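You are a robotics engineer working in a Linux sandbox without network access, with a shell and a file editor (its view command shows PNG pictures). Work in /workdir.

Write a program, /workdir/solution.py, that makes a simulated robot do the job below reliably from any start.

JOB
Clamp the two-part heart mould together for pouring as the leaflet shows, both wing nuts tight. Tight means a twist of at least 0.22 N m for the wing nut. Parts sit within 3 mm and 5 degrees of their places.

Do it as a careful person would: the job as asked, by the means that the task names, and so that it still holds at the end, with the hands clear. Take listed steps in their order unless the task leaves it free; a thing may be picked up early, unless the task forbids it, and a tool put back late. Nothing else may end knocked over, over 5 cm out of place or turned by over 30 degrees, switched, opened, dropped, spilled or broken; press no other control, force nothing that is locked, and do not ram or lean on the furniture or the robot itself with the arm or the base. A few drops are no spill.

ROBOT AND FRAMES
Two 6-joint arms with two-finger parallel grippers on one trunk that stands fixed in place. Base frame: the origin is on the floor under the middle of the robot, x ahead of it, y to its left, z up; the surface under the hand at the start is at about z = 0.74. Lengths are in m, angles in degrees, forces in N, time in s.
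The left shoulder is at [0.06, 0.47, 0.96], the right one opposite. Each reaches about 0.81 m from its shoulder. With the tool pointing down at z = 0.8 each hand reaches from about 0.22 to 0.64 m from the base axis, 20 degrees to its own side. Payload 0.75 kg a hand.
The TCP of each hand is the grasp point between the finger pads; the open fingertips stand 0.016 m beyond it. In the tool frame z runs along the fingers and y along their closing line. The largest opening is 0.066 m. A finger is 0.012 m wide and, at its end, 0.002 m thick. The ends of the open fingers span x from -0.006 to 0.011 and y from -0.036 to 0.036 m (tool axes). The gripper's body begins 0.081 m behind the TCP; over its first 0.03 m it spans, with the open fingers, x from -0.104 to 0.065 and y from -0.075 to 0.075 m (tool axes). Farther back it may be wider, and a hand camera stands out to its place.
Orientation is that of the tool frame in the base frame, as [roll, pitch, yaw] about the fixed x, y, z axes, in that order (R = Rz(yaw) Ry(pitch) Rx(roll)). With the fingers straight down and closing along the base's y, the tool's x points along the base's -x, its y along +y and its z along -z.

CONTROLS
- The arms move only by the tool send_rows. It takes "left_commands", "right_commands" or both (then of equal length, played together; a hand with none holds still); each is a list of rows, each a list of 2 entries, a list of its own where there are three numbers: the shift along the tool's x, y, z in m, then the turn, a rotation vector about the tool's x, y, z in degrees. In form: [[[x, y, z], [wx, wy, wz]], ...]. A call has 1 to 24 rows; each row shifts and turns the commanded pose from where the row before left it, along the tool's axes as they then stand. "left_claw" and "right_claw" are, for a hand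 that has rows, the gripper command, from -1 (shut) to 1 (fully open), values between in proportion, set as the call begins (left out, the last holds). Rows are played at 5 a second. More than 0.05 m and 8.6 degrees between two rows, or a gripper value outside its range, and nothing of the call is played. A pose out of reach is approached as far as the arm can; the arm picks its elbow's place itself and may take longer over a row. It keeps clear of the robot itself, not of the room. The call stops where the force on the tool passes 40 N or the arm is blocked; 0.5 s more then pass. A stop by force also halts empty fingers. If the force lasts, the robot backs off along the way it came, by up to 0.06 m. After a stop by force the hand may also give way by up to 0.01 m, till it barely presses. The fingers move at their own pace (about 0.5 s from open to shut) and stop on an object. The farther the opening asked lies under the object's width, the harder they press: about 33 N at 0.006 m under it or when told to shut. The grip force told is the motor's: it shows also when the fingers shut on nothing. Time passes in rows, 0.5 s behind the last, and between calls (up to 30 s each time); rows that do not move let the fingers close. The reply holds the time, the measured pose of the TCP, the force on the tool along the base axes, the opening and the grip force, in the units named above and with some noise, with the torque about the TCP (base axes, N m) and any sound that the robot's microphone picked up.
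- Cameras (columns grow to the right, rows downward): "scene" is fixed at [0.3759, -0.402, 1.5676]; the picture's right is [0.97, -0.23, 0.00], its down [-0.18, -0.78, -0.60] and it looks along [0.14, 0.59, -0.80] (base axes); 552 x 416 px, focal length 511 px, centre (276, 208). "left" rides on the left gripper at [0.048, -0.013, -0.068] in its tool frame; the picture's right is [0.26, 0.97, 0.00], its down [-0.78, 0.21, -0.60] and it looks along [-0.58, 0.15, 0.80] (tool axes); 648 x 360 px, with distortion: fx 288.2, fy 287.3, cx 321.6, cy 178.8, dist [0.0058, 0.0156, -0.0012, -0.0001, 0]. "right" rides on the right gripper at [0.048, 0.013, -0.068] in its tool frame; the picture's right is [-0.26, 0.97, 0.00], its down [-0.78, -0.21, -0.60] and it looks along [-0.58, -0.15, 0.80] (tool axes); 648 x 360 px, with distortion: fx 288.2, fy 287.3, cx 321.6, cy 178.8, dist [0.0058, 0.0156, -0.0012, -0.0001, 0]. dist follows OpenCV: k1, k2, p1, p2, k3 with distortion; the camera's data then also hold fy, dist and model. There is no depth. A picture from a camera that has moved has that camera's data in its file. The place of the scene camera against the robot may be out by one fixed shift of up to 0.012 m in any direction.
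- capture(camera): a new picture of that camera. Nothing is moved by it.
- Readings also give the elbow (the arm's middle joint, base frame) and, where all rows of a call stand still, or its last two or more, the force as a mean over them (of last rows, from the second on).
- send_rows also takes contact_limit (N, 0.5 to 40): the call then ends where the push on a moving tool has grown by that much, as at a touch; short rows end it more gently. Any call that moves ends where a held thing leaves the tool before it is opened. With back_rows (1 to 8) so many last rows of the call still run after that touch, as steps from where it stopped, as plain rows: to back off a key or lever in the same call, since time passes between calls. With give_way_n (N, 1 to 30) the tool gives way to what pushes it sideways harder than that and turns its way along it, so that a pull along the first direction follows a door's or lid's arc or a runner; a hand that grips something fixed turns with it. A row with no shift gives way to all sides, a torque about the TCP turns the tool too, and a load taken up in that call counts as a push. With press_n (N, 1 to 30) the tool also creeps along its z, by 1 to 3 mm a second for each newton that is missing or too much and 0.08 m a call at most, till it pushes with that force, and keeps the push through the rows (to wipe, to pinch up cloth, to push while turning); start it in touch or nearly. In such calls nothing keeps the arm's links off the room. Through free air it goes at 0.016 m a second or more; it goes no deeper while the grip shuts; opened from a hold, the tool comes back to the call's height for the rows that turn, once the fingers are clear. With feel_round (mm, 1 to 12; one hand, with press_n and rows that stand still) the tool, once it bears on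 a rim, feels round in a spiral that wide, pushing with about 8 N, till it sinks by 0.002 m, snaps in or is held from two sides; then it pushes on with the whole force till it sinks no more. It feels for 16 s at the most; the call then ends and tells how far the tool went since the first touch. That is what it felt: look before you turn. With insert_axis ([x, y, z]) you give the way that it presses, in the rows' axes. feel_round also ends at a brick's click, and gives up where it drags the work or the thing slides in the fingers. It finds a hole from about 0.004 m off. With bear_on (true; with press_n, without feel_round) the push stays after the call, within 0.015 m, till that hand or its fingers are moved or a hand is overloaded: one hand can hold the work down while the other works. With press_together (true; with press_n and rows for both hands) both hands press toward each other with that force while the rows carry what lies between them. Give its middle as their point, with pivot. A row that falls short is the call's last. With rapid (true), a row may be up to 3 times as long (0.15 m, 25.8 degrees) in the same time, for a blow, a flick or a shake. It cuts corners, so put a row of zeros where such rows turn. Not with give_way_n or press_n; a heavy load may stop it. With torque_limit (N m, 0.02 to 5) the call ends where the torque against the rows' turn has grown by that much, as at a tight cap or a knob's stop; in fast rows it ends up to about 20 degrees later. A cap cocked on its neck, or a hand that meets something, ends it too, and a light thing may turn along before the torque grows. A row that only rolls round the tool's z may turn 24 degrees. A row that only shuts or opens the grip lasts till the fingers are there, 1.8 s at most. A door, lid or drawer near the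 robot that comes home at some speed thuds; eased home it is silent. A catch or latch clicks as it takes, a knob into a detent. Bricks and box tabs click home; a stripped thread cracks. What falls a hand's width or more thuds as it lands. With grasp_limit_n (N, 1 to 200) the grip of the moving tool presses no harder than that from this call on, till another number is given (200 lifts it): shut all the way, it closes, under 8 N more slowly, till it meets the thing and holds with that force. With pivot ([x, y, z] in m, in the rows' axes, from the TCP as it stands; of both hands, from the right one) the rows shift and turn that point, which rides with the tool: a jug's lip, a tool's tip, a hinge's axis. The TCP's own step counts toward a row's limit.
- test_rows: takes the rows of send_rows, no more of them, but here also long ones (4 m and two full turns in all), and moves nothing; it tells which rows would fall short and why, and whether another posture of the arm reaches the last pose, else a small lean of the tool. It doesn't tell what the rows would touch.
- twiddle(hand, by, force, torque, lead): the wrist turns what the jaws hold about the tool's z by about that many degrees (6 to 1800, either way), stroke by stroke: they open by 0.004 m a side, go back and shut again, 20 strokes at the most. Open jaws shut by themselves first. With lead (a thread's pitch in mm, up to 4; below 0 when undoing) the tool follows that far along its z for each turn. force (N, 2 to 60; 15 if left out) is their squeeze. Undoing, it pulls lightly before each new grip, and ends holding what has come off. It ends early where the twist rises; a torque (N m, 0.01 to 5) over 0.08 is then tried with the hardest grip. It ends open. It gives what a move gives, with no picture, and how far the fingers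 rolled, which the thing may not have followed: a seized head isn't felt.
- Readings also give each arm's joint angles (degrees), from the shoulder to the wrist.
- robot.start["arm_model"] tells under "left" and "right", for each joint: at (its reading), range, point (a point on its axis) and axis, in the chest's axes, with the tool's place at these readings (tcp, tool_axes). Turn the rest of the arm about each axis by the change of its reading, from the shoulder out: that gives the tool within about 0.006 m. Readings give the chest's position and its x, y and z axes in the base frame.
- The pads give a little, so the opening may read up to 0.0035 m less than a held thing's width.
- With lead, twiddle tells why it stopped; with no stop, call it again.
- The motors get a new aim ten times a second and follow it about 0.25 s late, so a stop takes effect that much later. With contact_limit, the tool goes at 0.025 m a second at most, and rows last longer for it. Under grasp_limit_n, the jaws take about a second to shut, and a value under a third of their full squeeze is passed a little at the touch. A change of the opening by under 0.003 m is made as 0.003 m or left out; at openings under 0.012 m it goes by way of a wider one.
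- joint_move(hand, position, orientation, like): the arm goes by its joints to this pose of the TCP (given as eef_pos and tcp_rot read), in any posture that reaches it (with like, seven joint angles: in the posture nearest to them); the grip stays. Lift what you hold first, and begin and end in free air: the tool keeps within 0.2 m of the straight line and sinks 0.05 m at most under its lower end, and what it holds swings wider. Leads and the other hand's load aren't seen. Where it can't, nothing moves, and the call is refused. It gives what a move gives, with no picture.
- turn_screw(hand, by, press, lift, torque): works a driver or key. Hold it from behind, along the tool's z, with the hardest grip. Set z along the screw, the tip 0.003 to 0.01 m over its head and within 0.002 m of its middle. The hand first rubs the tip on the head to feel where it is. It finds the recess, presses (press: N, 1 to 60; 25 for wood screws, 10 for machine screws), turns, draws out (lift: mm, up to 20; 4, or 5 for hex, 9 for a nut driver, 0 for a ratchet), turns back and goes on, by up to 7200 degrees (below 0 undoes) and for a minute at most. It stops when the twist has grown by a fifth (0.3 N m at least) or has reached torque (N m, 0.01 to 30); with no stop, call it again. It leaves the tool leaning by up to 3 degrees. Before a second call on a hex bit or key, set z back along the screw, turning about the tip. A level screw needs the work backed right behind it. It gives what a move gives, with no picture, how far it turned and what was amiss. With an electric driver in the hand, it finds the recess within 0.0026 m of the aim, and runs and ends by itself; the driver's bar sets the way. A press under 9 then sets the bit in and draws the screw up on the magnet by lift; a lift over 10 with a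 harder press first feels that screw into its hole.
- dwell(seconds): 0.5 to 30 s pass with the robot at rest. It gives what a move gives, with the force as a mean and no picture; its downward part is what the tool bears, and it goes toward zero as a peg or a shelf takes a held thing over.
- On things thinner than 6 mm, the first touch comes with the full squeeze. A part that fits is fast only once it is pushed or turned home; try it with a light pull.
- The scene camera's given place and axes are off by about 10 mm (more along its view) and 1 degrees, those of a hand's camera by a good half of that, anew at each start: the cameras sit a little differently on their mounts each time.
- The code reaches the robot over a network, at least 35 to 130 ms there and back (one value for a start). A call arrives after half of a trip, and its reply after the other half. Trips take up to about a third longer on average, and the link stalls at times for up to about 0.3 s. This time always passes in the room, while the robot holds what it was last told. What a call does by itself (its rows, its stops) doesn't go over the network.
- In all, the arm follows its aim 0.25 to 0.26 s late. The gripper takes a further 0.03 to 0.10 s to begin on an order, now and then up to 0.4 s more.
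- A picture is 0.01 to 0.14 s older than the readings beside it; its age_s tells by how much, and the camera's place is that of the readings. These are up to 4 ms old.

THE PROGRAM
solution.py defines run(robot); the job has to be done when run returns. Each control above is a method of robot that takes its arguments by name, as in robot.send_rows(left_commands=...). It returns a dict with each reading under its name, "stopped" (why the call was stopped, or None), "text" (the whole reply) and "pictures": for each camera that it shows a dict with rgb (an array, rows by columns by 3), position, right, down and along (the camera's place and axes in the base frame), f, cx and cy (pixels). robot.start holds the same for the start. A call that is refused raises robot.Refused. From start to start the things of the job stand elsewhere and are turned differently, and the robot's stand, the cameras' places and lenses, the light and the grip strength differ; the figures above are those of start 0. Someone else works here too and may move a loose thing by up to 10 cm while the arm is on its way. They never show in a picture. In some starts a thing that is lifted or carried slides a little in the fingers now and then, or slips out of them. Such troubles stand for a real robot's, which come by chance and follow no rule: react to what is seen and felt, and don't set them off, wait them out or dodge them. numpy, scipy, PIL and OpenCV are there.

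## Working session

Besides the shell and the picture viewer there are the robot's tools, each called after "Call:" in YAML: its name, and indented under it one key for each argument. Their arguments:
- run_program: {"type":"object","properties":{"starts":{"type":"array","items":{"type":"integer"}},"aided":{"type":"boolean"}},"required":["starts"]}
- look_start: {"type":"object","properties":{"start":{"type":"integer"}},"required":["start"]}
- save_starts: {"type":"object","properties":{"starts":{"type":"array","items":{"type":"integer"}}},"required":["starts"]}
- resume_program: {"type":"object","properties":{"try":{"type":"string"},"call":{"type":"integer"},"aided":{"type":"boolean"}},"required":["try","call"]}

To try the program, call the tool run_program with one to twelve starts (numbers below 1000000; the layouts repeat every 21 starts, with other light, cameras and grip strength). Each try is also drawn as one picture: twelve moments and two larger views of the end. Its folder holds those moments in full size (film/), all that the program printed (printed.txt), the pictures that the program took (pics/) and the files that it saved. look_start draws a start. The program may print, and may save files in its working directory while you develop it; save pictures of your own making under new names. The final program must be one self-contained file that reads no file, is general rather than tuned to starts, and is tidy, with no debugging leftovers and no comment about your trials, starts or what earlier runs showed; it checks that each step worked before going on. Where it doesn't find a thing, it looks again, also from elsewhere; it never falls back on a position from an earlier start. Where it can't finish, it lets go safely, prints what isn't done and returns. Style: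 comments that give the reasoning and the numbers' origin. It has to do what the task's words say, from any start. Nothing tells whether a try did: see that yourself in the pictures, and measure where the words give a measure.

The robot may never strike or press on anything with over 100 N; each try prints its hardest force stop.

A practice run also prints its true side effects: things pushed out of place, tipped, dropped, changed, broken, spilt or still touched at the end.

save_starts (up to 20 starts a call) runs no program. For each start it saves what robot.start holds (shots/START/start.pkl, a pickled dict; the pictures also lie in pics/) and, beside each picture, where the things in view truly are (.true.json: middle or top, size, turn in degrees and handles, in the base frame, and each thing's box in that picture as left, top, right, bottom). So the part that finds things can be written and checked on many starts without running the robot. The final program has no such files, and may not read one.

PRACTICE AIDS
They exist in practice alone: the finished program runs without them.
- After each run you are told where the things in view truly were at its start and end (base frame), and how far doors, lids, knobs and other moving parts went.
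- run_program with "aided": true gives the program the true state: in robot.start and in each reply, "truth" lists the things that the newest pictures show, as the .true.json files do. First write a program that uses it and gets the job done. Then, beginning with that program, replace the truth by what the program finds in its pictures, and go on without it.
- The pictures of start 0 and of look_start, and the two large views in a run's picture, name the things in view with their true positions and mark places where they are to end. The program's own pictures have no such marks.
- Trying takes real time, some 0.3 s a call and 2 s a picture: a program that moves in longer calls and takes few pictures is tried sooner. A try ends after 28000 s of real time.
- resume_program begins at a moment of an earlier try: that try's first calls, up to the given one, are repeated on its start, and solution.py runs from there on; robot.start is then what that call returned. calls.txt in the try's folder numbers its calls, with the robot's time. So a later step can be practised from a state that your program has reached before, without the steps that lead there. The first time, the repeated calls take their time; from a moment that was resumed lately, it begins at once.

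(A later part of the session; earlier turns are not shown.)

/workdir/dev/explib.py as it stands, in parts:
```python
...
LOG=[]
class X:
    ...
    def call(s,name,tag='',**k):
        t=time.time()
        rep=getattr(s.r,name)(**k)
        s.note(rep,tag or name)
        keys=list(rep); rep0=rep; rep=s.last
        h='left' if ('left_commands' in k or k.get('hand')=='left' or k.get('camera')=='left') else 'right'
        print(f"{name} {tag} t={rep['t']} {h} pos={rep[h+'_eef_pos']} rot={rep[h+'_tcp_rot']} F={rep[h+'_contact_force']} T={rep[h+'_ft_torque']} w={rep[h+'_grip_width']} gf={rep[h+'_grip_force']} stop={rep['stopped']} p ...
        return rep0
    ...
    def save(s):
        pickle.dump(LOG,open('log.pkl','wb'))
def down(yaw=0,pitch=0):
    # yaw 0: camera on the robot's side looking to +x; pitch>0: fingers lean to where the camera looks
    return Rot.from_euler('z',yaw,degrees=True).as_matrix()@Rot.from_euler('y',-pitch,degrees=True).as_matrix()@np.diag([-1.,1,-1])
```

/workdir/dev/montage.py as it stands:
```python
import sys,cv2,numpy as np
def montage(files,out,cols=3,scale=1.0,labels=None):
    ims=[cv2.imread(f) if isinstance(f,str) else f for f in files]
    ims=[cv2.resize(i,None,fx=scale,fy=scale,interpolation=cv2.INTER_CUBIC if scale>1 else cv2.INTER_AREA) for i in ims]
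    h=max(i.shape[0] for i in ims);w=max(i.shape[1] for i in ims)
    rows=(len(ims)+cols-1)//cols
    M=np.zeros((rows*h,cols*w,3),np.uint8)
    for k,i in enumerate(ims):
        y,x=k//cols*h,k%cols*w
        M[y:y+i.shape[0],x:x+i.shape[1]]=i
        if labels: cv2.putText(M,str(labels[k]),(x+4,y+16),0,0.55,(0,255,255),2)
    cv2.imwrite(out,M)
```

View /workdir/view/a.png

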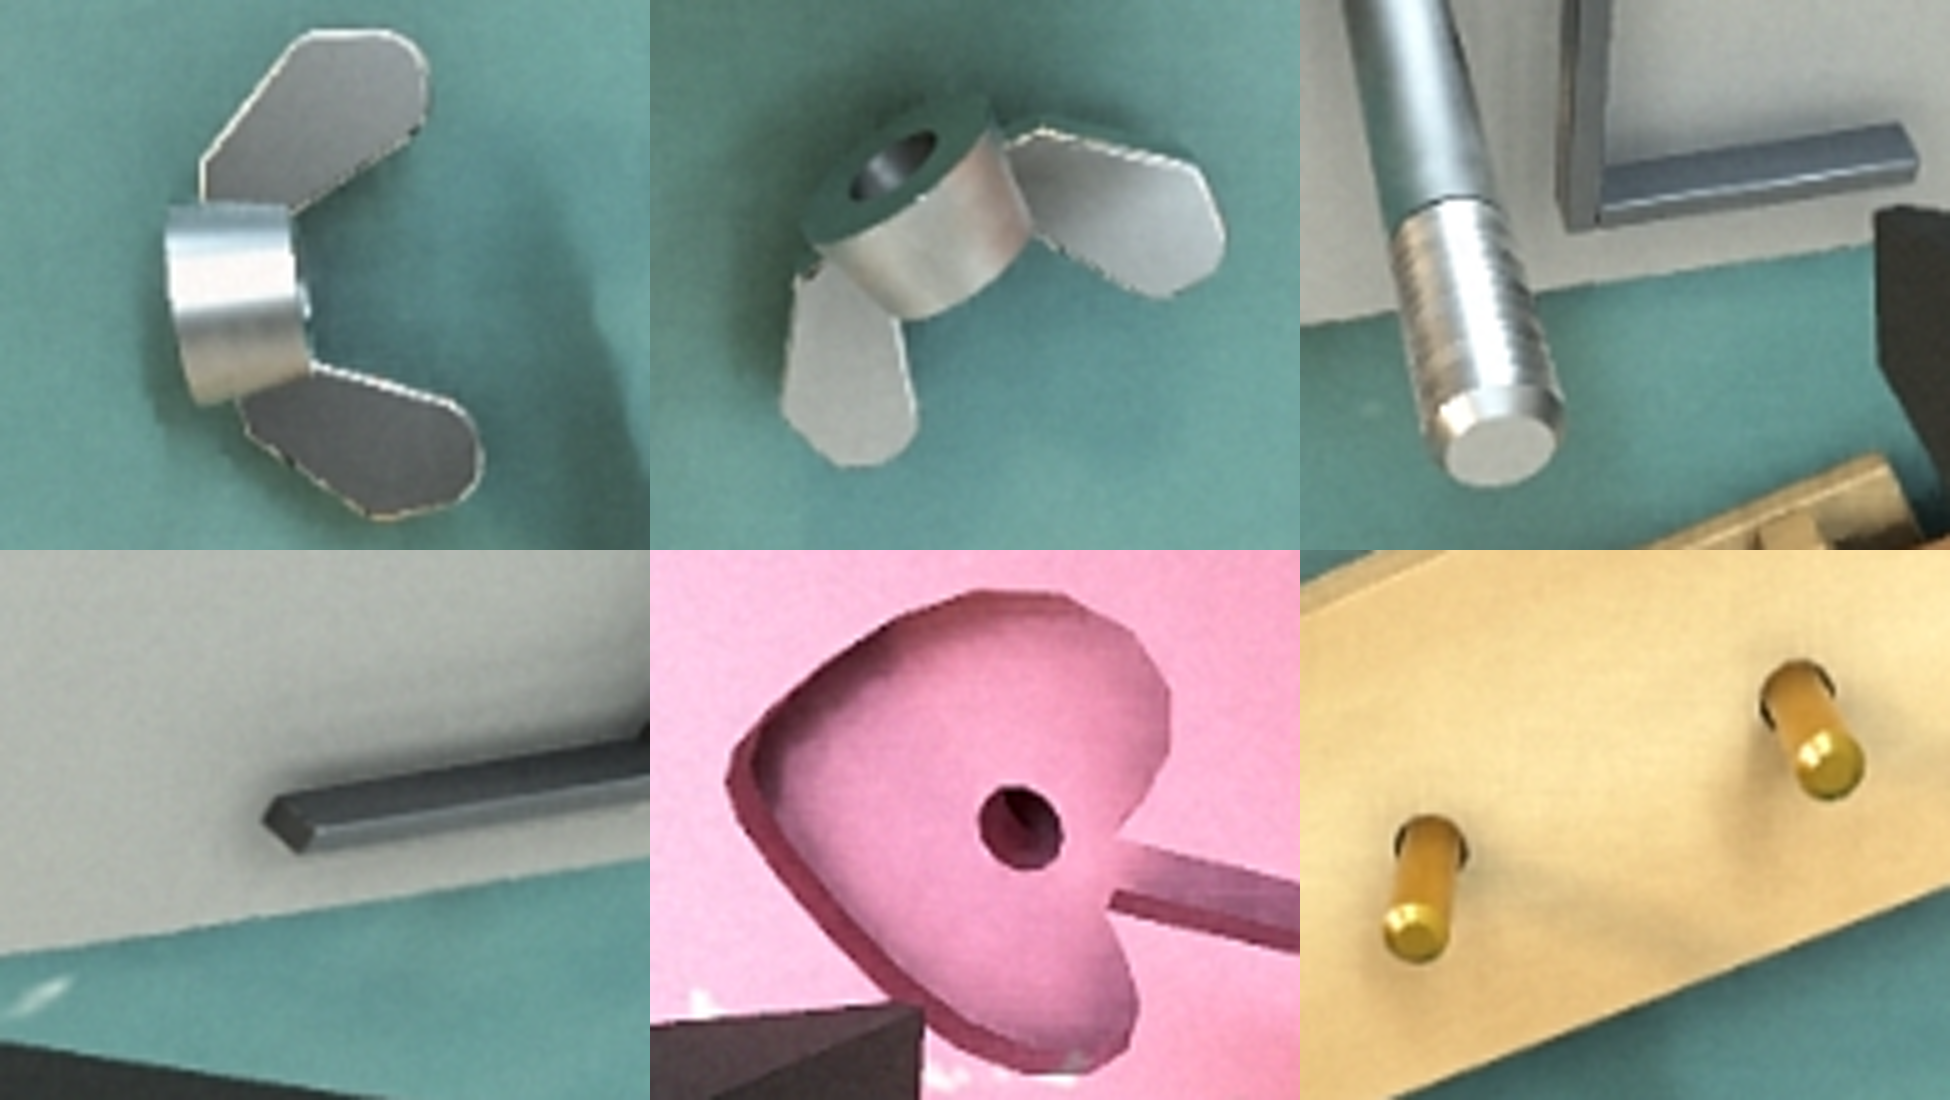

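```bash
cd /workdir
cat dev/explib.py > solution.py; cat >> solution.py <<'E'
def run(robot):
    x=X(robot)
    rng=np.random.default_rng(1)
    Z=[[0,0,0],[0,0,0]]
    cmd={}
    def jm(h,p,R,tag=''):
        x.call('joint_move',tag,hand=h,position=list(map(float,p)),orientation=Rot.from_matrix(R).as_euler('xyz',degrees=True).tolist())
        cmd[h]=(np.array(p,float),R); LOG[-1][1]['cmd']=dict(cmd)
    def mv(h,p,R,tag='',hold=0,**k):
        rows=x.rows(h,*cmd[h],np.array(p),R)+[Z]*hold
        x.call('send_rows',tag,**{h+'_commands':rows},**k)
        cmd[h]=(np.array(p,float),R); LOG[-1][1]['cmd']=dict(cmd)
    try:
        jm('left',[0.3,0.4,1.0],down(0))
        h='right'
        for c in [np.array([0.45,-0.1,0.86]),np.array([0.33,-0.25,0.86])]:
            jm(h,c,down(0),'jm'); print(x.last['text'])
            mv(h,c,down(0),'zero',2)
            x.call('dwell','dwell',seconds=5); LOG[-1][1]['cmd']=dict(cmd)
            for ax in range(3):
                p=c.copy()
                for d in [10,2,2,1,1,-2,-2,-2,-2,-2,-2,-2,-2,-2,-4,-4,4,4,4,2]:
                    p[ax]+=d/1000; mv(h,p,down(0),f'ax{ax}')
            for k in range(20):
                mv(h,c+rng.normal(size=3)*0.008,Rot.from_rotvec(rng.normal(size=3)*0.03).as_matrix()@down(0),'rand',k%2*3)
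    finally:
        x.save()
E
```

```text
(no output)
```

Call:
run_program:
  starts: [6,9]
  aided: true

```text
start 6: the program ran to its end; ended at 158 s after 167 calls; force stops 0; side effects: none; picture: runs/006_start6/film.png
truly, at the start (base frame, m): clamp base middle [0.408, -0.009, 0.774], turned -117.0 degrees; pink mould half middle [0.388, 0.301, 0.75], turned 177.0 degrees; core pin middle [0.572, -0.135, 0.765], turned -91.0 degrees; core pin middle [0.572, -0.175, 0.765], turned -91.0 degrees; blue mould half middle [0.528, 0.208, 0.749], turned 13.0 degrees; clamp bar middle [0.585, 0.039, 0.756], turned -60.0 degrees; pouring funnel middle [0.651, -0.238, 0.765], turned -10.0 degrees; wing nut middle [0.466, -0.212, 0.748], turned 143.0 degrees; wing nut middle [0.441, -0.268, 0.748], turned 30.0 degrees; parts block middle [0.572, -0.18, 0.75], turned -91.0 degrees; clamp bar rest middle [0.585, 0.039, 0.746], turned -60.0 degrees
truly, at the end (base frame, m): clamp base middle [0.408, -0.009, 0.774], turned -117.0 degrees; pink mould half middle [0.388, 0.301, 0.75], turned 177.0 degrees; core pin middle [0.572, -0.175, 0.765], turned -91.0 degrees; blue mould half middle [0.528, 0.208, 0.749], turned 13.0 degrees; clamp bar middle [0.585, 0.039, 0.756], turned -60.0 degrees; pouring funnel middle [0.651, -0.238, 0.765], turned -10.0 degrees; wing nut middle [0.466, -0.212, 0.748], turned 143.0 degrees; wing nut middle [0.441, -0.268, 0.748], turned 30.0 degrees; parts block middle [0.572, -0.18, 0.75], turned -91.0 degrees; cottage ridge beam middle [0.514, 0.41, 0.746], turned -90.0 degrees; cottage roof slab middle [0.514, 0.483, 0.754], turned 90.0 degrees; cottage roof slab middle [0.514, 0.562, 0.754], turned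 -90.0 degrees; clamp bar rest middle [0.585, 0.039, 0.746], turned -60.0 degrees; cottage roof heart middle [0.649, 0.422, 0.764], turned -90.0 degrees; cottage chimney middle [0.649, 0.497, 0.756], turned -90.0 degrees; cottage base middle [0.519, 0.697, 0.752], turned -90.0 degrees
0.8487] rot=[-178.0, -0.5, -177.7] F=[-5.0, -4.8, 0.9] T=[0.01, 0.12, -0.06] w=0.0661 gf=0.0 stop=None pics=[] real=1.13
send_rows rand t=142.8 right pos=[0.3207, -0.2494, 0.8426] rot=[-179.6, -1.7, 180.0] F=[1.5, 1.1, 2.3] T=[-0.18, 0.09, 0.06] w=0.0661 gf=0.0 stop=None pics=[] real=0.73
send_rows rand t=144.2 right pos=[0.3193, -0.2518, 0.8552] rot=[-179.8, -4.7, -179.7] F=[0.0, 0.7, -5.8] T=[0.06, -0.15, 0.02] w=0.0661 gf=0.1 stop=None pics=[] real=0.94
send_rows rand t=145.1 right pos=[0.3228, -0.2533, 0.8525] rot=[-179.5, -1.3, -179.7] F=[7.2, 5.2, -2.6] T=[-0.09, 0.2, -0.06] w=0.0661 gf=0.0 stop=None pics=[] real=0.64
send_rows rand t=146.5 right pos=[0.3133, -0.2472, 0.8509] rot=[-177.5, -1.5, -177.8] F=[-3.2, -4.1, 1.8] T=[0.09, 0.04, -0.06] w=0.0661 gf=0.0 stop=None pics=[] real=1.59
send_rows rand t=147.4 right pos=[0.3329, -0.2511, 0.8501] rot=[175.7, -1.9, 178.2] F=[1.3, 1.1, 2.8] T=[-0.17, 0.11, 0.04] w=0.0661 gf=0.1 stop=None pics=[] real=0.79
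send_rows rand t=148.8 right pos=[0.3232, -0.2518, 0.8446] rot=[179.9, 0.1, -177.7] F=[2.1, 2.9, 1.7] T=[-0.08, 0.19, -0.08] w=0.0661 gf=0.0 stop=None pics=[] real=1.17
send_rows rand t=149.7 right pos=[0.3349, -0.2745, 0.8557] rot=[-176.9, -2.4, -179.8] F=[-5.5, -2.9, 0.3] T=[0.18, -0.16, -0.03] w=0.0661 gf=0.1 stop=None pics=[] real=0.84
send_rows rand t=151.3 right pos=[0.3332, -0.2612, 0.8659] rot=[177.9, 0.8, -179.3] F=[5.7, 4.3, -3.3] T=[-0.12, 0.04, 0.04] w=0.0661 gf=0.0 stop=None pics=[] real=1.01
send_rows rand t=152.1 right pos=[0.3232, -0.2535, 0.8485] rot=[176.9, 1.4, 179.8] F=[0.7, 0.2, 3.3] T=[-0.16, 0.08, 0.06] w=0.0661 gf=0.1 stop=None pics=[] real=0.52
send_rows rand t=153.5 right pos=[0.328, -0.259, 0.8537] rot=[-178.7, -0.7, 178.4] F=[-4.6, -4.8, 0.7] T=[0.13, -0.1, -0.05] w=0.0661 gf=0.0 stop=None pics=[] real=0.95
send_rows rand t=154.3 right pos=[0.3249, -0.2548, 0.8507] rot=[-179.2, -0.3, -178.7] F=[5.2, 4.9, -1.3] T=[-0.19, 0.11, 0.03] w=0.0661 gf=0.0 stop=None pics=[] real=0.96
send_rows rand t=155.6 right pos=[0.3247, -0.2542, 0.8482] rot=[-178.5, 1.4, -179.2] F=[3.3, 2.1, -2.1] T=[0.13, -0.14, -0.06] w=0.0661 gf=0.0 stop=None pics=[] real=0.82
send_rows rand t=156.4 right pos=[0.3186, -0.2571, 0.8543] rot=[-179.7, -0.1, 177.1] F=[5.8, 5.6, -3.4] T=[0.05, -0.19, 0.07] w=0.0661 gf=0.1 stop=None pics=[] real=0.65
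send_rows rand t=157.8 right pos=[0.3278, -0.252, 0.8455] rot=[179.5, 0.5, 178.0] F=[-4.1, -5.0, 2.9] T=[-0.12, 0.17, -0.04] w=0.0661 gf=0.1 stop=None pics=[] real=0.95

start 9: the program ran to its end; ended at 161 s after 167 calls; force stops 0; side effects: none; picture: runs/006_start9/film.png
truly, at the start (base frame, m): clamp base middle [0.366, -0.091, 0.774], turned 55.0 degrees; pink mould half middle [0.451, 0.281, 0.75], turned 9.0 degrees; core pin middle [0.584, -0.073, 0.765], turned -93.0 degrees; core pin middle [0.582, -0.113, 0.765], turned -93.0 degrees; blue mould half middle [0.622, 0.274, 0.749], turned -175.0 degrees; clamp bar middle [0.533, 0.12, 0.756], turned -88.0 degrees; pouring funnel middle [0.511, -0.255, 0.765], turned 106.0 degrees; wing nut middle [0.369, 0.172, 0.748], turned 20.0 degrees; wing nut middle [0.506, -0.022, 0.748], turned -4.0 degrees; clamp bar rest middle [0.533, 0.12, 0.746], turned -88.0 degrees; parts block middle [0.582, -0.118, 0.75], turned -93.0 degrees
truly, at the end (base frame, m): clamp base middle [0.366, -0.091, 0.774], turned 55.0 degrees; pink mould half middle [0.451, 0.281, 0.75], turned 9.0 degrees; core pin middle [0.584, -0.073, 0.765], turned -93.0 degrees; core pin middle [0.582, -0.113, 0.765], turned -93.0 degrees; blue mould half middle [0.622, 0.274, 0.749], turned -175.0 degrees; clamp bar middle [0.533, 0.12, 0.756], turned -88.0 degrees; pouring funnel middle [0.511, -0.255, 0.765], turned 106.0 degrees; wing nut middle [0.369, 0.172, 0.748], turned 20.0 degrees; wing nut middle [0.506, -0.022, 0.748], turned -4.0 degrees; parts block middle [0.582, -0.118, 0.75], turned -93.0 degrees; cottage ridge beam middle [0.514, 0.46, 0.746], turned -90.0 degrees; cottage roof slab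 middle [0.514, 0.533, 0.754], turned 90.0 degrees; cottage roof slab middle [0.514, 0.612, 0.754], turned -90.0 degrees; cottage roof heart middle [0.649, 0.472, 0.764], turned -90.0 degrees; clamp bar rest middle [0.533, 0.12, 0.746], turned -88.0 degrees; cottage chimney middle [0.649, 0.547, 0.756], turned -90.0 degrees
0.2578, 0.8475] rot=[-178.0, -0.3, -177.5] F=[-4.3, -4.3, 1.9] T=[0.0, 0.07, -0.07] w=0.066 gf=0.0 stop=None pics=[] real=0.89
send_rows rand t=146.3 right pos=[0.3211, -0.2499, 0.8423] rot=[-179.5, -2.0, 179.7] F=[1.3, -0.1, 3.1] T=[-0.2, 0.14, 0.06] w=0.066 gf=0.1 stop=None pics=[] real=0.79
send_rows rand t=147.7 right pos=[0.3196, -0.2509, 0.8536] rot=[-179.8, -4.7, -179.9] F=[-0.6, 1.2, -5.9] T=[0.07, -0.24, 0.04] w=0.066 gf=0.1 stop=None pics=[] real=1.28
send_rows rand t=148.5 right pos=[0.3231, -0.2529, 0.8513] rot=[-179.1, -1.5, -179.9] F=[6.2, 5.1, -2.3] T=[-0.08, 0.21, -0.04] w=0.066 gf=0.0 stop=None pics=[] real=0.75
send_rows rand t=149.9 right pos=[0.3141, -0.2466, 0.8515] rot=[-177.7, -1.5, -177.8] F=[-4.2, -4.5, -0.3] T=[0.26, -0.18, -0.03] w=0.066 gf=0.0 stop=None pics=[] real=1.66
send_rows rand t=150.9 right pos=[0.3323, -0.2499, 0.8501] rot=[175.8, -1.9, 178.1] F=[1.2, 1.7, 3.1] T=[-0.2, 0.18, 0.02] w=0.066 gf=0.2 stop=None pics=[] real=1.22
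send_rows rand t=152.3 right pos=[0.3229, -0.2506, 0.8447] rot=[-179.8, 0.2, -177.9] F=[3.4, 0.9, 1.6] T=[-0.09, 0.21, -0.06] w=0.066 gf=0.0 stop=None pics=[] real=0.98
send_rows rand t=153.1 right pos=[0.3325, -0.2736, 0.8547] rot=[-177.0, -2.8, 180.0] F=[-3.9, -1.9, -1.9] T=[0.2, -0.17, -0.09] w=0.066 gf=0.0 stop=None pics=[] real=1.00
send_rows rand t=154.7 right pos=[0.3327, -0.2613, 0.8669] rot=[177.7, 0.6, -179.9] F=[5.9, 5.2, -2.1] T=[-0.21, 0.18, 0.06] w=0.066 gf=0.0 stop=None pics=[] real=1.50
send_rows rand t=155.6 right pos=[0.3239, -0.2511, 0.8503] rot=[177.1, 1.2, 179.8] F=[0.4, 0.4, 3.8] T=[-0.12, 0.25, -0.03] w=0.066 gf=0.0 stop=None pics=[] real=0.75
send_rows rand t=157.0 right pos=[0.3301, -0.2579, 0.8553] rot=[-178.6, -0.3, 178.0] F=[-4.9, -4.9, -1.1] T=[0.26, -0.19, -0.06] w=0.066 gf=0.1 stop=None pics=[] real=1.10
send_rows rand t=157.8 right pos=[0.3247, -0.2541, 0.8518] rot=[-179.2, -0.6, -179.0] F=[4.8, 4.1, -0.7] T=[-0.24, 0.13, 0.05] w=0.066 gf=0.0 stop=None pics=[] real=1.36
send_rows rand t=159.2 right pos=[0.3254, -0.2521, 0.8497] rot=[-178.5, 1.3, -179.0] F=[3.5, 3.1, -0.2] T=[-0.14, 0.24, -0.07] w=0.066 gf=0.2 stop=None pics=[] real=1.55
send_rows rand t=160.0 right pos=[0.3196, -0.2573, 0.8547] rot=[-180.0, -0.1, 177.0] F=[5.7, 4.5, -3.9] T=[0.15, -0.19, 0.08] w=0.066 gf=0.0 stop=None pics=[] real=0.73
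send_rows rand t=161.4 right pos=[0.328, -0.2511, 0.8449] rot=[179.6, 0.4, 178.0] F=[-4.5, -2.8, 2.5] T=[-0.16, 0.27, -0.04] w=0.066 gf=0.0 stop=None pics=[] real=1.29
```

```bash
cd /workdir && cat > dev/kin.py <<'E'
import numpy as np
from scipy.spatial.transform import Rotation as Rot
UP=np.hypot(.3,.06);KN=np.arctan2(.06,.3);FO=.3;HAND=.1998
SH={'left':np.array([.06,.47,.96]),'right':np.array([.06,-.47,.96])}
def Rz(a): c,s=np.cos(a),np.sin(a);return np.array([[c,-s,0],[s,c,0],[0,0,1.]])
def Ry(a): c,s=np.cos(a),np.sin(a);return np.array([[c,0,s],[0,1.,0],[-s,0,c]])
def fk(h,q):
    R1=Rz(q[0]);R3=R1@Ry(q[1]+q[2])
    W=SH[h]+R1@Ry(q[1]+KN)[:,2]*UP+R3[:,2]*FO
    R=R3@Rz(q[3])@Ry(q[4])@Rz(q[5])
    return W+R[:,2]*HAND,R
def ik(h,p,R):
    W=p-R[:,2]*HAND-SH[h];d=np.linalg.norm(W)
    a1=np.arctan2(W[1],W[0]);el=np.arctan2(np.hypot(W[0],W[1]),W[2])
    b=np.arccos(np.clip((UP**2+d*d-FO**2)/(2*UP*d),-1,1));c=np.arccos(np.clip((FO**2+d*d-UP**2)/(2*FO*d),-1,1))
    a2=el-b-KN;a3=el+c-a2
    M=(Rz(a1)@Ry(a2+a3)).T@R
    return np.array([a1,a2,a3,np.arctan2(M[1,2],M[0,2]),np.arccos(M[2,2]),np.arctan2(M[2,1],-M[2,0])])
def pose(r,h): return np.array(r[h+'_eef_pos']),Rot.from_euler('xyz',r[h+'_tcp_rot'],degrees=True).as_matrix()
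E
python3 - <<'E'
import sys,pickle;sys.path.insert(0,'/workdir/dev')
from kin import *
np.set_printoptions(precision=2,suppress=True,linewidth=200,floatmode='fixed')
L=pickle.load(open('/workdir/runs/006_start6/log.pkl','rb'))
h='right';prev=None
for i,(tag,r) in enumerate(L[:86]):
    if 'cmd' not in r or h not in r['cmd']: continue
    q=np.degrees(ik(h,*pose(r,h)));qc=np.degrees(ik(h,*r['cmd'][h]))
    if prev is None: prev=q; print(q,r[h+'_joint angles'])
    if i<5 or 24<i<78: print(f'{tag:5s}','c-q',qc-q,'dq',q-prev,'perr',(pose(r,h)[0]-r['cmd'][h][0])*1000)
    prev=q
E
```

```text
[43.70 43.07 63.61  0.03 74.66 43.18] [43.7, 43.2, 0.0, 63.4, 0.1, 74.8, 43.2]
jm    c-q [-0.21 -0.16 -1.24 -0.03  0.06  0.31] dq [0.00 0.00 0.00 0.00 0.00 0.00] perr [-5.90 -2.80 -7.70]
zero  c-q [-0.05 -0.30 -1.01 -0.11  0.03  0.18] dq [-0.16  0.14 -0.23  0.08  0.03  0.12] perr [-4.50 -3.10 -7.80]
dwell c-q [-0.04 -0.42 -0.81 -0.11  0.10  0.20] dq [-0.01  0.13 -0.20  0.00 -0.07 -0.01] perr [-3.70 -2.50 -8.00]
ax1   c-q [ 0.23 -0.22 -1.10 -0.06  0.39  0.35] dq [ 0.81  1.03 -2.05  0.01  1.02  0.61] perr [-1.70 -4.40 -7.60]
ax1   c-q [ 0.09 -0.14 -1.36 -0.06  0.58  0.11] dq [ 0.28  0.27 -0.38  0.01  0.12  0.38] perr [-2.90 -3.80 -8.20]
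ax1   c-q [ 0.11 -0.12 -1.37 -0.06  0.57  0.13] dq [ 0.14  0.33 -0.65  0.00  0.31  0.14] perr [-2.80 -3.90 -8.10]
ax1   c-q [ 0.17  0.02 -1.63 -0.06  0.69  0.19] dq [ 0.01  0.03 -0.06  0.00  0.03  0.01] perr [-2.80 -4.70 -8.10]
ax1   c-q [ 0.19 -0.23 -1.11  0.01  0.35  0.19] dq [ 0.06  0.42 -0.85 -0.07  0.50  0.07] perr [-1.90 -4.40 -7.80]
ax1   c-q [ 0.04 -0.62 -0.38  0.01  0.01  0.04] dq [ 0.00  0.04 -0.07  0.00  0.03  0.00] perr [-1.80 -2.30 -7.80]
ax1   c-q [-0.09 -0.95 -0.33 -0.06  0.08 -0.07] dq [-0.03 -0.01  0.60  0.07 -0.37 -0.05] perr [ -2.90  -1.40 -10.70]
ax1   c-q [-0.10 -1.30 -0.31 -0.06  0.13 -0.18] dq [-0.14  0.01  0.62 -0.00 -0.35 -0.04] perr [ -3.30  -1.60 -13.90]
ax1   c-q [-0.15 -1.62 -0.14 -0.05 -0.01 -0.22] dq [-0.10 -0.02  0.47 -0.01 -0.16 -0.11] perr [ -3.80  -1.50 -16.00]
ax1   c-q [-0.12 -1.97 -0.22  0.03  0.08 -0.20] dq [-0.18  0.02  0.71 -0.08 -0.37 -0.17] perr [ -4.00  -2.50 -19.70]
ax1   c-q [-0.17 -2.14 -0.40 -0.03  0.21 -0.24] dq [-0.10 -0.16  0.79  0.07 -0.42 -0.12] perr [ -5.10  -2.50 -22.10]
ax1   c-q [-0.11 -2.00 -0.50 -0.02  0.16 -0.18] dq [-0.22 -0.46  0.70 -0.01 -0.23 -0.22] perr [ -4.90  -3.20 -21.20]
ax1   c-q [-0.06 -2.15 -0.25 -0.02  0.07 -0.13] dq [-0.20 -0.18  0.36 -0.01 -0.18 -0.19] perr [ -4.20  -3.10 -21.30]
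ax1   c-q [-0.07 -2.10 -0.26 -0.01  0.02 -0.14] dq [-0.15 -0.37  0.59 -0.01 -0.23 -0.14] perr [ -4.30  -3.10 -20.80]
ax1   c-q [-0.10 -2.08 -0.50  0.00  0.24 -0.18] dq [-0.28 -0.64  1.40 -0.01 -0.75 -0.28] perr [ -4.80  -3.20 -21.70]
ax1   c-q [-0.02 -2.03 -0.41 -0.06  0.18 -0.08] dq [-0.40 -0.65  1.04  0.06 -0.46 -0.42] perr [ -4.20  -3.40 -20.80]
ax1   c-q [ 0.20 -1.45 -1.16 -0.06  0.49  0.23] dq [ 0.10  0.03 -0.38  0.01  0.21  0.00] perr [ -4.00  -5.90 -19.20]
ax1   c-q [ 0.22 -0.82 -0.97 -0.10  0.37  0.26] dq [ 0.29 -0.01 -1.35  0.04  0.65  0.29] perr [ -2.50  -4.70 -12.50]
ax1   c-q [ 0.03 -0.19 -1.25 -0.05  0.52  0.15] dq [ 0.50  0.01 -0.91 -0.05  0.40  0.42] perr [-3.30 -3.30 -8.10]
ax1   c-q [ 0.08 -0.08 -1.29 -0.05  0.46  0.10] dq [ 0.10  0.22 -0.57  0.00  0.35  0.20] perr [-3.10 -3.80 -7.30]
ax2   c-q [-0.07 -1.28 -1.00 -0.03  0.65 -0.15] dq [-0.15 -0.06  0.06 -0.02  0.70 -0.05] perr [ -4.00  -2.70 -17.00]
ax2   c-q [-0.03 -1.42 -1.15 -0.02  0.51 -0.10] dq [-0.05  0.02 -0.03 -0.01  0.43 -0.05] perr [ -4.70  -4.00 -19.00]
ax2   c-q [-0.03 -1.49 -1.34 -0.02  0.63 -0.10] dq [-0.00 -0.04  0.00 -0.00  0.18 -0.00] perr [ -5.10  -4.40 -20.60]
ax2   c-q [-0.02 -1.51 -1.39 -0.01  0.57 -0.09] dq [-0.01 -0.03 -0.04 -0.00  0.21 -0.01] perr [ -5.40  -4.80 -21.10]
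ax2   c-q [-0.02 -1.65 -0.99 -0.01  0.31 -0.10] dq [ 0.00  0.09 -0.50  0.00  0.41  0.00] perr [ -4.80  -4.20 -20.40]
ax2   c-q [-0.01 -1.50 -0.85 -0.02  0.15 -0.09] dq [-0.01 -0.05  0.04  0.00 -0.14 -0.01] perr [ -4.50  -4.00 -18.20]
ax2   c-q [-0.04 -1.36 -0.69 -0.02 -0.01 -0.12] dq [ 0.03 -0.03  0.02  0.00 -0.14  0.03] perr [ -4.40  -3.50 -16.10]
ax2   c-q [-0.03 -1.14 -0.68 -0.03  0.04 -0.11] dq [-0.02 -0.11  0.17  0.01 -0.35 -0.01] perr [ -3.90  -3.20 -14.00]
ax2   c-q [-0.01 -1.10 -0.30 -0.03 -0.23 -0.09] dq [-0.02  0.09 -0.20  0.00 -0.02 -0.02] perr [ -3.10  -2.70 -11.80]
ax2   c-q [-0.00 -1.08 -0.02 -0.04 -0.10 -0.08] dq [-0.01  0.09 -0.10  0.01 -0.42 -0.00] perr [ -1.80  -1.50 -10.20]
ax2   c-q [-0.01 -0.93 -0.03 -0.05 -0.10 -0.09] dq [ 0.01 -0.02  0.18  0.00 -0.30  0.01] perr [-1.70 -1.30 -8.90]
ax2   c-q [-0.03 -0.76 -0.04  0.02 -0.05 -0.14] dq [ 0.03 -0.05  0.17 -0.07 -0.33  0.04] perr [-1.40 -1.00 -7.30]
ax2   c-q [-0.05 -0.60 -0.33  0.02  0.08 -0.15] dq [ 0.01 -0.03  0.46  0.00 -0.42  0.01] perr [-2.00 -1.40 -7.30]
ax2   c-q [-0.01 -0.47 -0.23 -0.06  0.05 -0.09] dq [-0.03 -0.01  0.06  0.08 -0.26 -0.05] perr [-1.50 -1.00 -5.50]
ax2   c-q [-0.04 -0.26 -0.20  0.01  0.03 -0.14] dq [ 0.03  0.05  0.28 -0.07 -0.54  0.05] perr [-1.20 -0.70 -3.40]
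ax2   c-q [-0.01 -0.32 -0.16 -0.06 -0.01 -0.09] dq [-0.03  0.33  0.26  0.07 -0.52 -0.05] perr [-1.30 -0.80 -3.80]
ax2   c-q [-0.02 -0.70 -0.45  0.02  0.44 -0.13] dq [ 0.01  0.11 -0.00 -0.08  0.11  0.03] perr [-1.60 -1.30 -8.80]
ax2   c-q [-0.01 -0.88 -0.89 -0.04  0.43 -0.09] dq [-0.01 -0.08  0.13  0.06  0.58 -0.03] perr [ -3.50  -3.00 -12.70]
ax2   c-q [-0.03 -1.09 -1.22 -0.03  0.53 -0.10] dq [ 0.01 -0.05  0.00 -0.01  0.47  0.01] perr [ -4.70  -4.00 -16.20]
ax2   c-q [-0.02 -1.25 -1.19 -0.02  0.39 -0.09] dq [-0.01  0.04 -0.19 -0.01  0.43 -0.01] perr [ -5.10  -4.50 -17.60]
rand  c-q [ 0.07 -0.35 -1.13 -0.02  0.62 -0.05] dq [ 0.41  3.13 -7.30 -0.56  5.63 -0.22] perr [-2.16 -2.97 -8.94]
rand  c-q [ 0.10 -2.22 -0.12  0.11 -0.03 -0.24] dq [-0.00 -2.33  6.74  0.84 -5.87 -0.16] perr [ -2.60  -4.35 -21.32]
rand  c-q [ 0.09 -2.46  0.35  0.07 -0.62  0.50] dq [-0.48 -0.78  2.78  0.46 -1.99  0.07] perr [ -3.11  -4.40 -21.04]
rand  c-q [-0.03 -0.76 -1.03 -0.06  0.28  0.12] dq [-0.05 -0.06 -2.42  0.48  3.89 -2.06] perr [ -4.34  -3.44 -12.07]
rand  c-q [ 0.25 -2.05  0.23 -0.27 -0.59  0.31] dq [ 0.40 -3.88  8.54 -1.26 -4.95  2.22] perr [ -2.51  -4.29 -17.10]
rand  c-q [ 0.13 -0.19 -0.93  0.27 -0.03  0.11] dq [-3.59  3.67 -8.64  3.31  1.57 -5.36] perr [-2.44 -4.90 -6.58]
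rand  c-q [ 0.01 -1.71 -0.54 -0.27 -0.01  0.55] dq [ 3.05 -3.03  7.10 -4.43 -3.23  6.26] perr [ -4.99  -3.62 -18.34]
rand  c-q [-0.08 -0.07 -1.30  0.26  0.38 -0.28] dq [-0.29  1.07 -3.83  1.05  3.06 -0.36] perr [-3.82 -3.74 -7.11]
rand  c-q [-0.03 -0.13 -1.43 -0.05  0.69 -0.03] dq [ 0.81  4.88 -9.49  0.00  6.45  0.67] perr [-3.55 -2.73 -8.47]
rand  c-q [-0.19 -2.10 -0.14 -0.06 -0.26 -0.26] dq [-0.72 -3.41  7.79 -1.41 -6.17 -0.56] perr [ -5.23  -2.23 -20.32]
rand  c-q [-0.15 -0.26 -0.96  0.18  0.12  0.32] dq [ 1.13  2.24 -3.78  0.17  3.25  0.70] perr [-3.93 -2.78 -7.14]
rand  c-q [-0.17 -0.20 -1.20  0.12  0.05 -0.15] dq [-0.85  0.90 -0.50  3.03 -0.49 -1.43] perr [-5.28 -3.38 -7.81]
rand  c-q [-0.09 -1.98 -0.30 -0.15 -0.14  0.12] dq [ 0.94 -2.86  4.73 -0.85 -3.56  3.04] perr [ -5.01  -3.02 -19.93]
```

```bash
cd /workdir && cat > dev/plot.py <<'E'
import numpy as np,cv2
def plot(series,w=600,h=260,title=''):
    im=np.full((h,w,3),255,np.uint8)
    X=np.concatenate([np.asarray(s[0],float) for s in series]);Y=np.concatenate([np.asarray(s[1],float) for s in series])
    x0,x1,y0,y1=X.min(),X.max()+1e-9,Y.min(),Y.max()+1e-9
    f=lambda x,y:(int(40+(x-x0)/(x1-x0)*(w-50)),int(h-20-(y-y0)/(y1-y0)*(h-40)))
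    cols=[(200,0,0),(0,0,220),(0,150,0),(0,150,200),(150,0,150),(0,0,0)]
    for t in np.linspace(y0,y1,5): cv2.line(im,f(x0,t),f(x1,t),(225,225,225));cv2.putText(im,f'{t:.2f}',(0,f(x0,t)[1]),0,.35,(0,0,0))
    for t in np.linspace(x0,x1,5): cv2.putText(im,f'{t:.1f}',(f(t,y0)[0]-15,h-5),0,.35,(0,0,0))
    for k,s in enumerate(series):
        P=[f(a,b) for a,b in zip(s[0],s[1])]
        for i,p in enumerate(P):
            cv2.circle(im,p,2,cols[k%6],-1)
            if i and len(s)<3: cv2.line(im,P[i-1],p,cols[k%6],1,cv2.LINE_AA)
    cv2.putText(im,title,(50,12),0,.45,(0,0,0))
    return im
E
python3 - <<'E'
import sys,pickle;sys.path.insert(0,'/workdir/dev')
from kin import *;from plot import *;from montage import *
ims=[]
D=[]
for st in (6,9):
    L=pickle.load(open(f'/workdir/runs/006_start{st}/log.pkl','rb'))
    h='right'
    rs=[r for tag,r in L if 'cmd' in r and h in r['cmd']]
    q=np.array([np.degrees(ik(h,*pose(r,h))) for r in rs]);qc=np.array([np.degrees(ik(h,*r['cmd'][h])) for r in rs])
    D.append((q,qc))
for j in [0,1,2,4]:
    for sl in (slice(0,63),slice(83,146)):
        ims.append(plot([(qc[sl,j],q[sl,j]) for q,qc in D],title=f'J{j+1} q vs cmd'))
    ims.append(plot([(np.clip(np.diff(q[:,j]),-2,2),(qc-q)[1:,j],0) for q,qc in D],title=f'J{j+1} c-q vs dq'))
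montage(ims,'/workdir/view/a.png',3)
E
```

```text
(no output)
```

View /workdir/view/a.png

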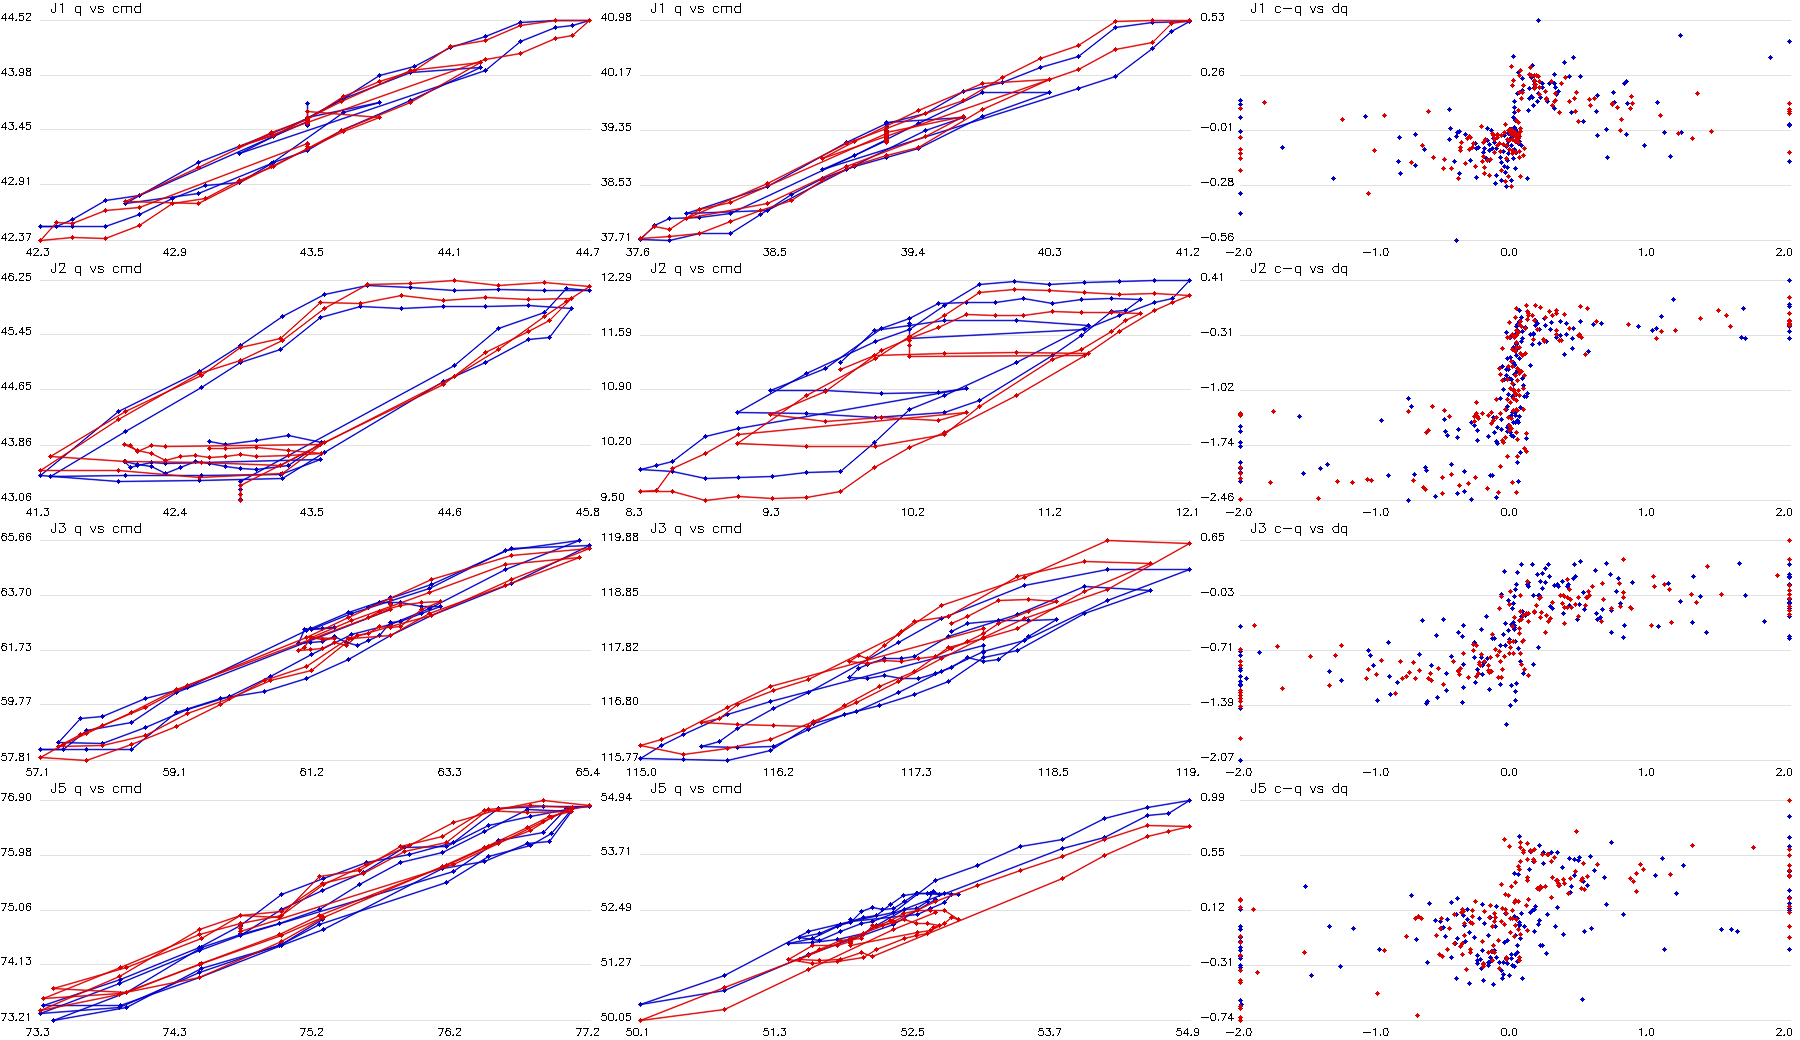

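```bash
cd /workdir
python3 - <<'E'
import json,cv2,numpy as np
W=900
im=np.full((W,W,3),255,np.uint8)
col={'pink':(200,100,255),'blue':(255,150,0),'clamp bar':(30,70,130),'pour':(0,120,255),'parts':(80,190,200),'clamp base':(0,0,0),'wing':(150,150,150),'core':(0,220,220),'cott':(200,200,255)}
f=lambda a,b:(int(W/2+a*250),int(W/3-b*250))
for t in np.arange(-2,2,.25):
    cv2.line(im,f(t,-3),f(t,3),(230,230,230));cv2.line(im,f(-3,t),f(3,t),(230,230,230));cv2.putText(im,f'{t:.2f}',f(t,1.1),0,.4,(0,0,0));cv2.putText(im,f'{t:.2f}',f(-1.75,t),0,.4,(0,0,0))
teals=[]
for i in range(21):
  for c in ['scene','left','right']:
    I=cv2.GaussianBlur(cv2.imread(f'shots/{i}/pics/000_{c}.png').astype(np.float32),(0,0),.8)+4
    a=np.log(I[...,2]/I[...,1]);b=np.log(I[...,0]/I[...,1]);v=I.max(2)
    m=(a<-.2)&(b<.15)&(b>-.35)&(v>55)
    ta,tb=np.median(a[m]),np.median(b[m]);teals.append((ta,tb,np.median(v[m])))
    idx=np.random.choice(m.sum(),40)
    for x,y in zip(a[m][idx]-ta,b[m][idx]-tb): cv2.circle(im,f(x-.45,y-.03),1,(120,160,0),-1)
    for t in json.load(open(f'shots/{i}/pics/000_{c}.true.json'))['things']:
        k=[k for k in col if t['name'].startswith(k)]
        if not k or 'rest' in t['name']: continue
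        x0,y0,x1,y1=t['box'];cx,cy=(x0+x1)//2,(y0+y1)//2;w,h=max(1,(x1-x0)//5),max(1,(y1-y0)//5)
        s=(slice(max(0,cy-h),cy+h),slice(max(0,cx-w),cx+w))
        A,B,V=a[s].ravel(),b[s].ravel(),v[s].ravel()
        ok=V>70
        if ok.sum()<4: continue
        for j in np.random.choice(np.flatnonzero(ok),12): cv2.circle(im,f(A[j]-ta-.45,B[j]-tb-.03),1,col[k[0]],-1)
cv2.imwrite('view/a.png',im)
t=np.array(teals);print(t.min(0),np.median(t,0),t.max(0),t.std(0))
E
```

```text
Traceback (most recent call last):
  File "<stdin>", line 20, in <module>
KeyError: 'box'
```

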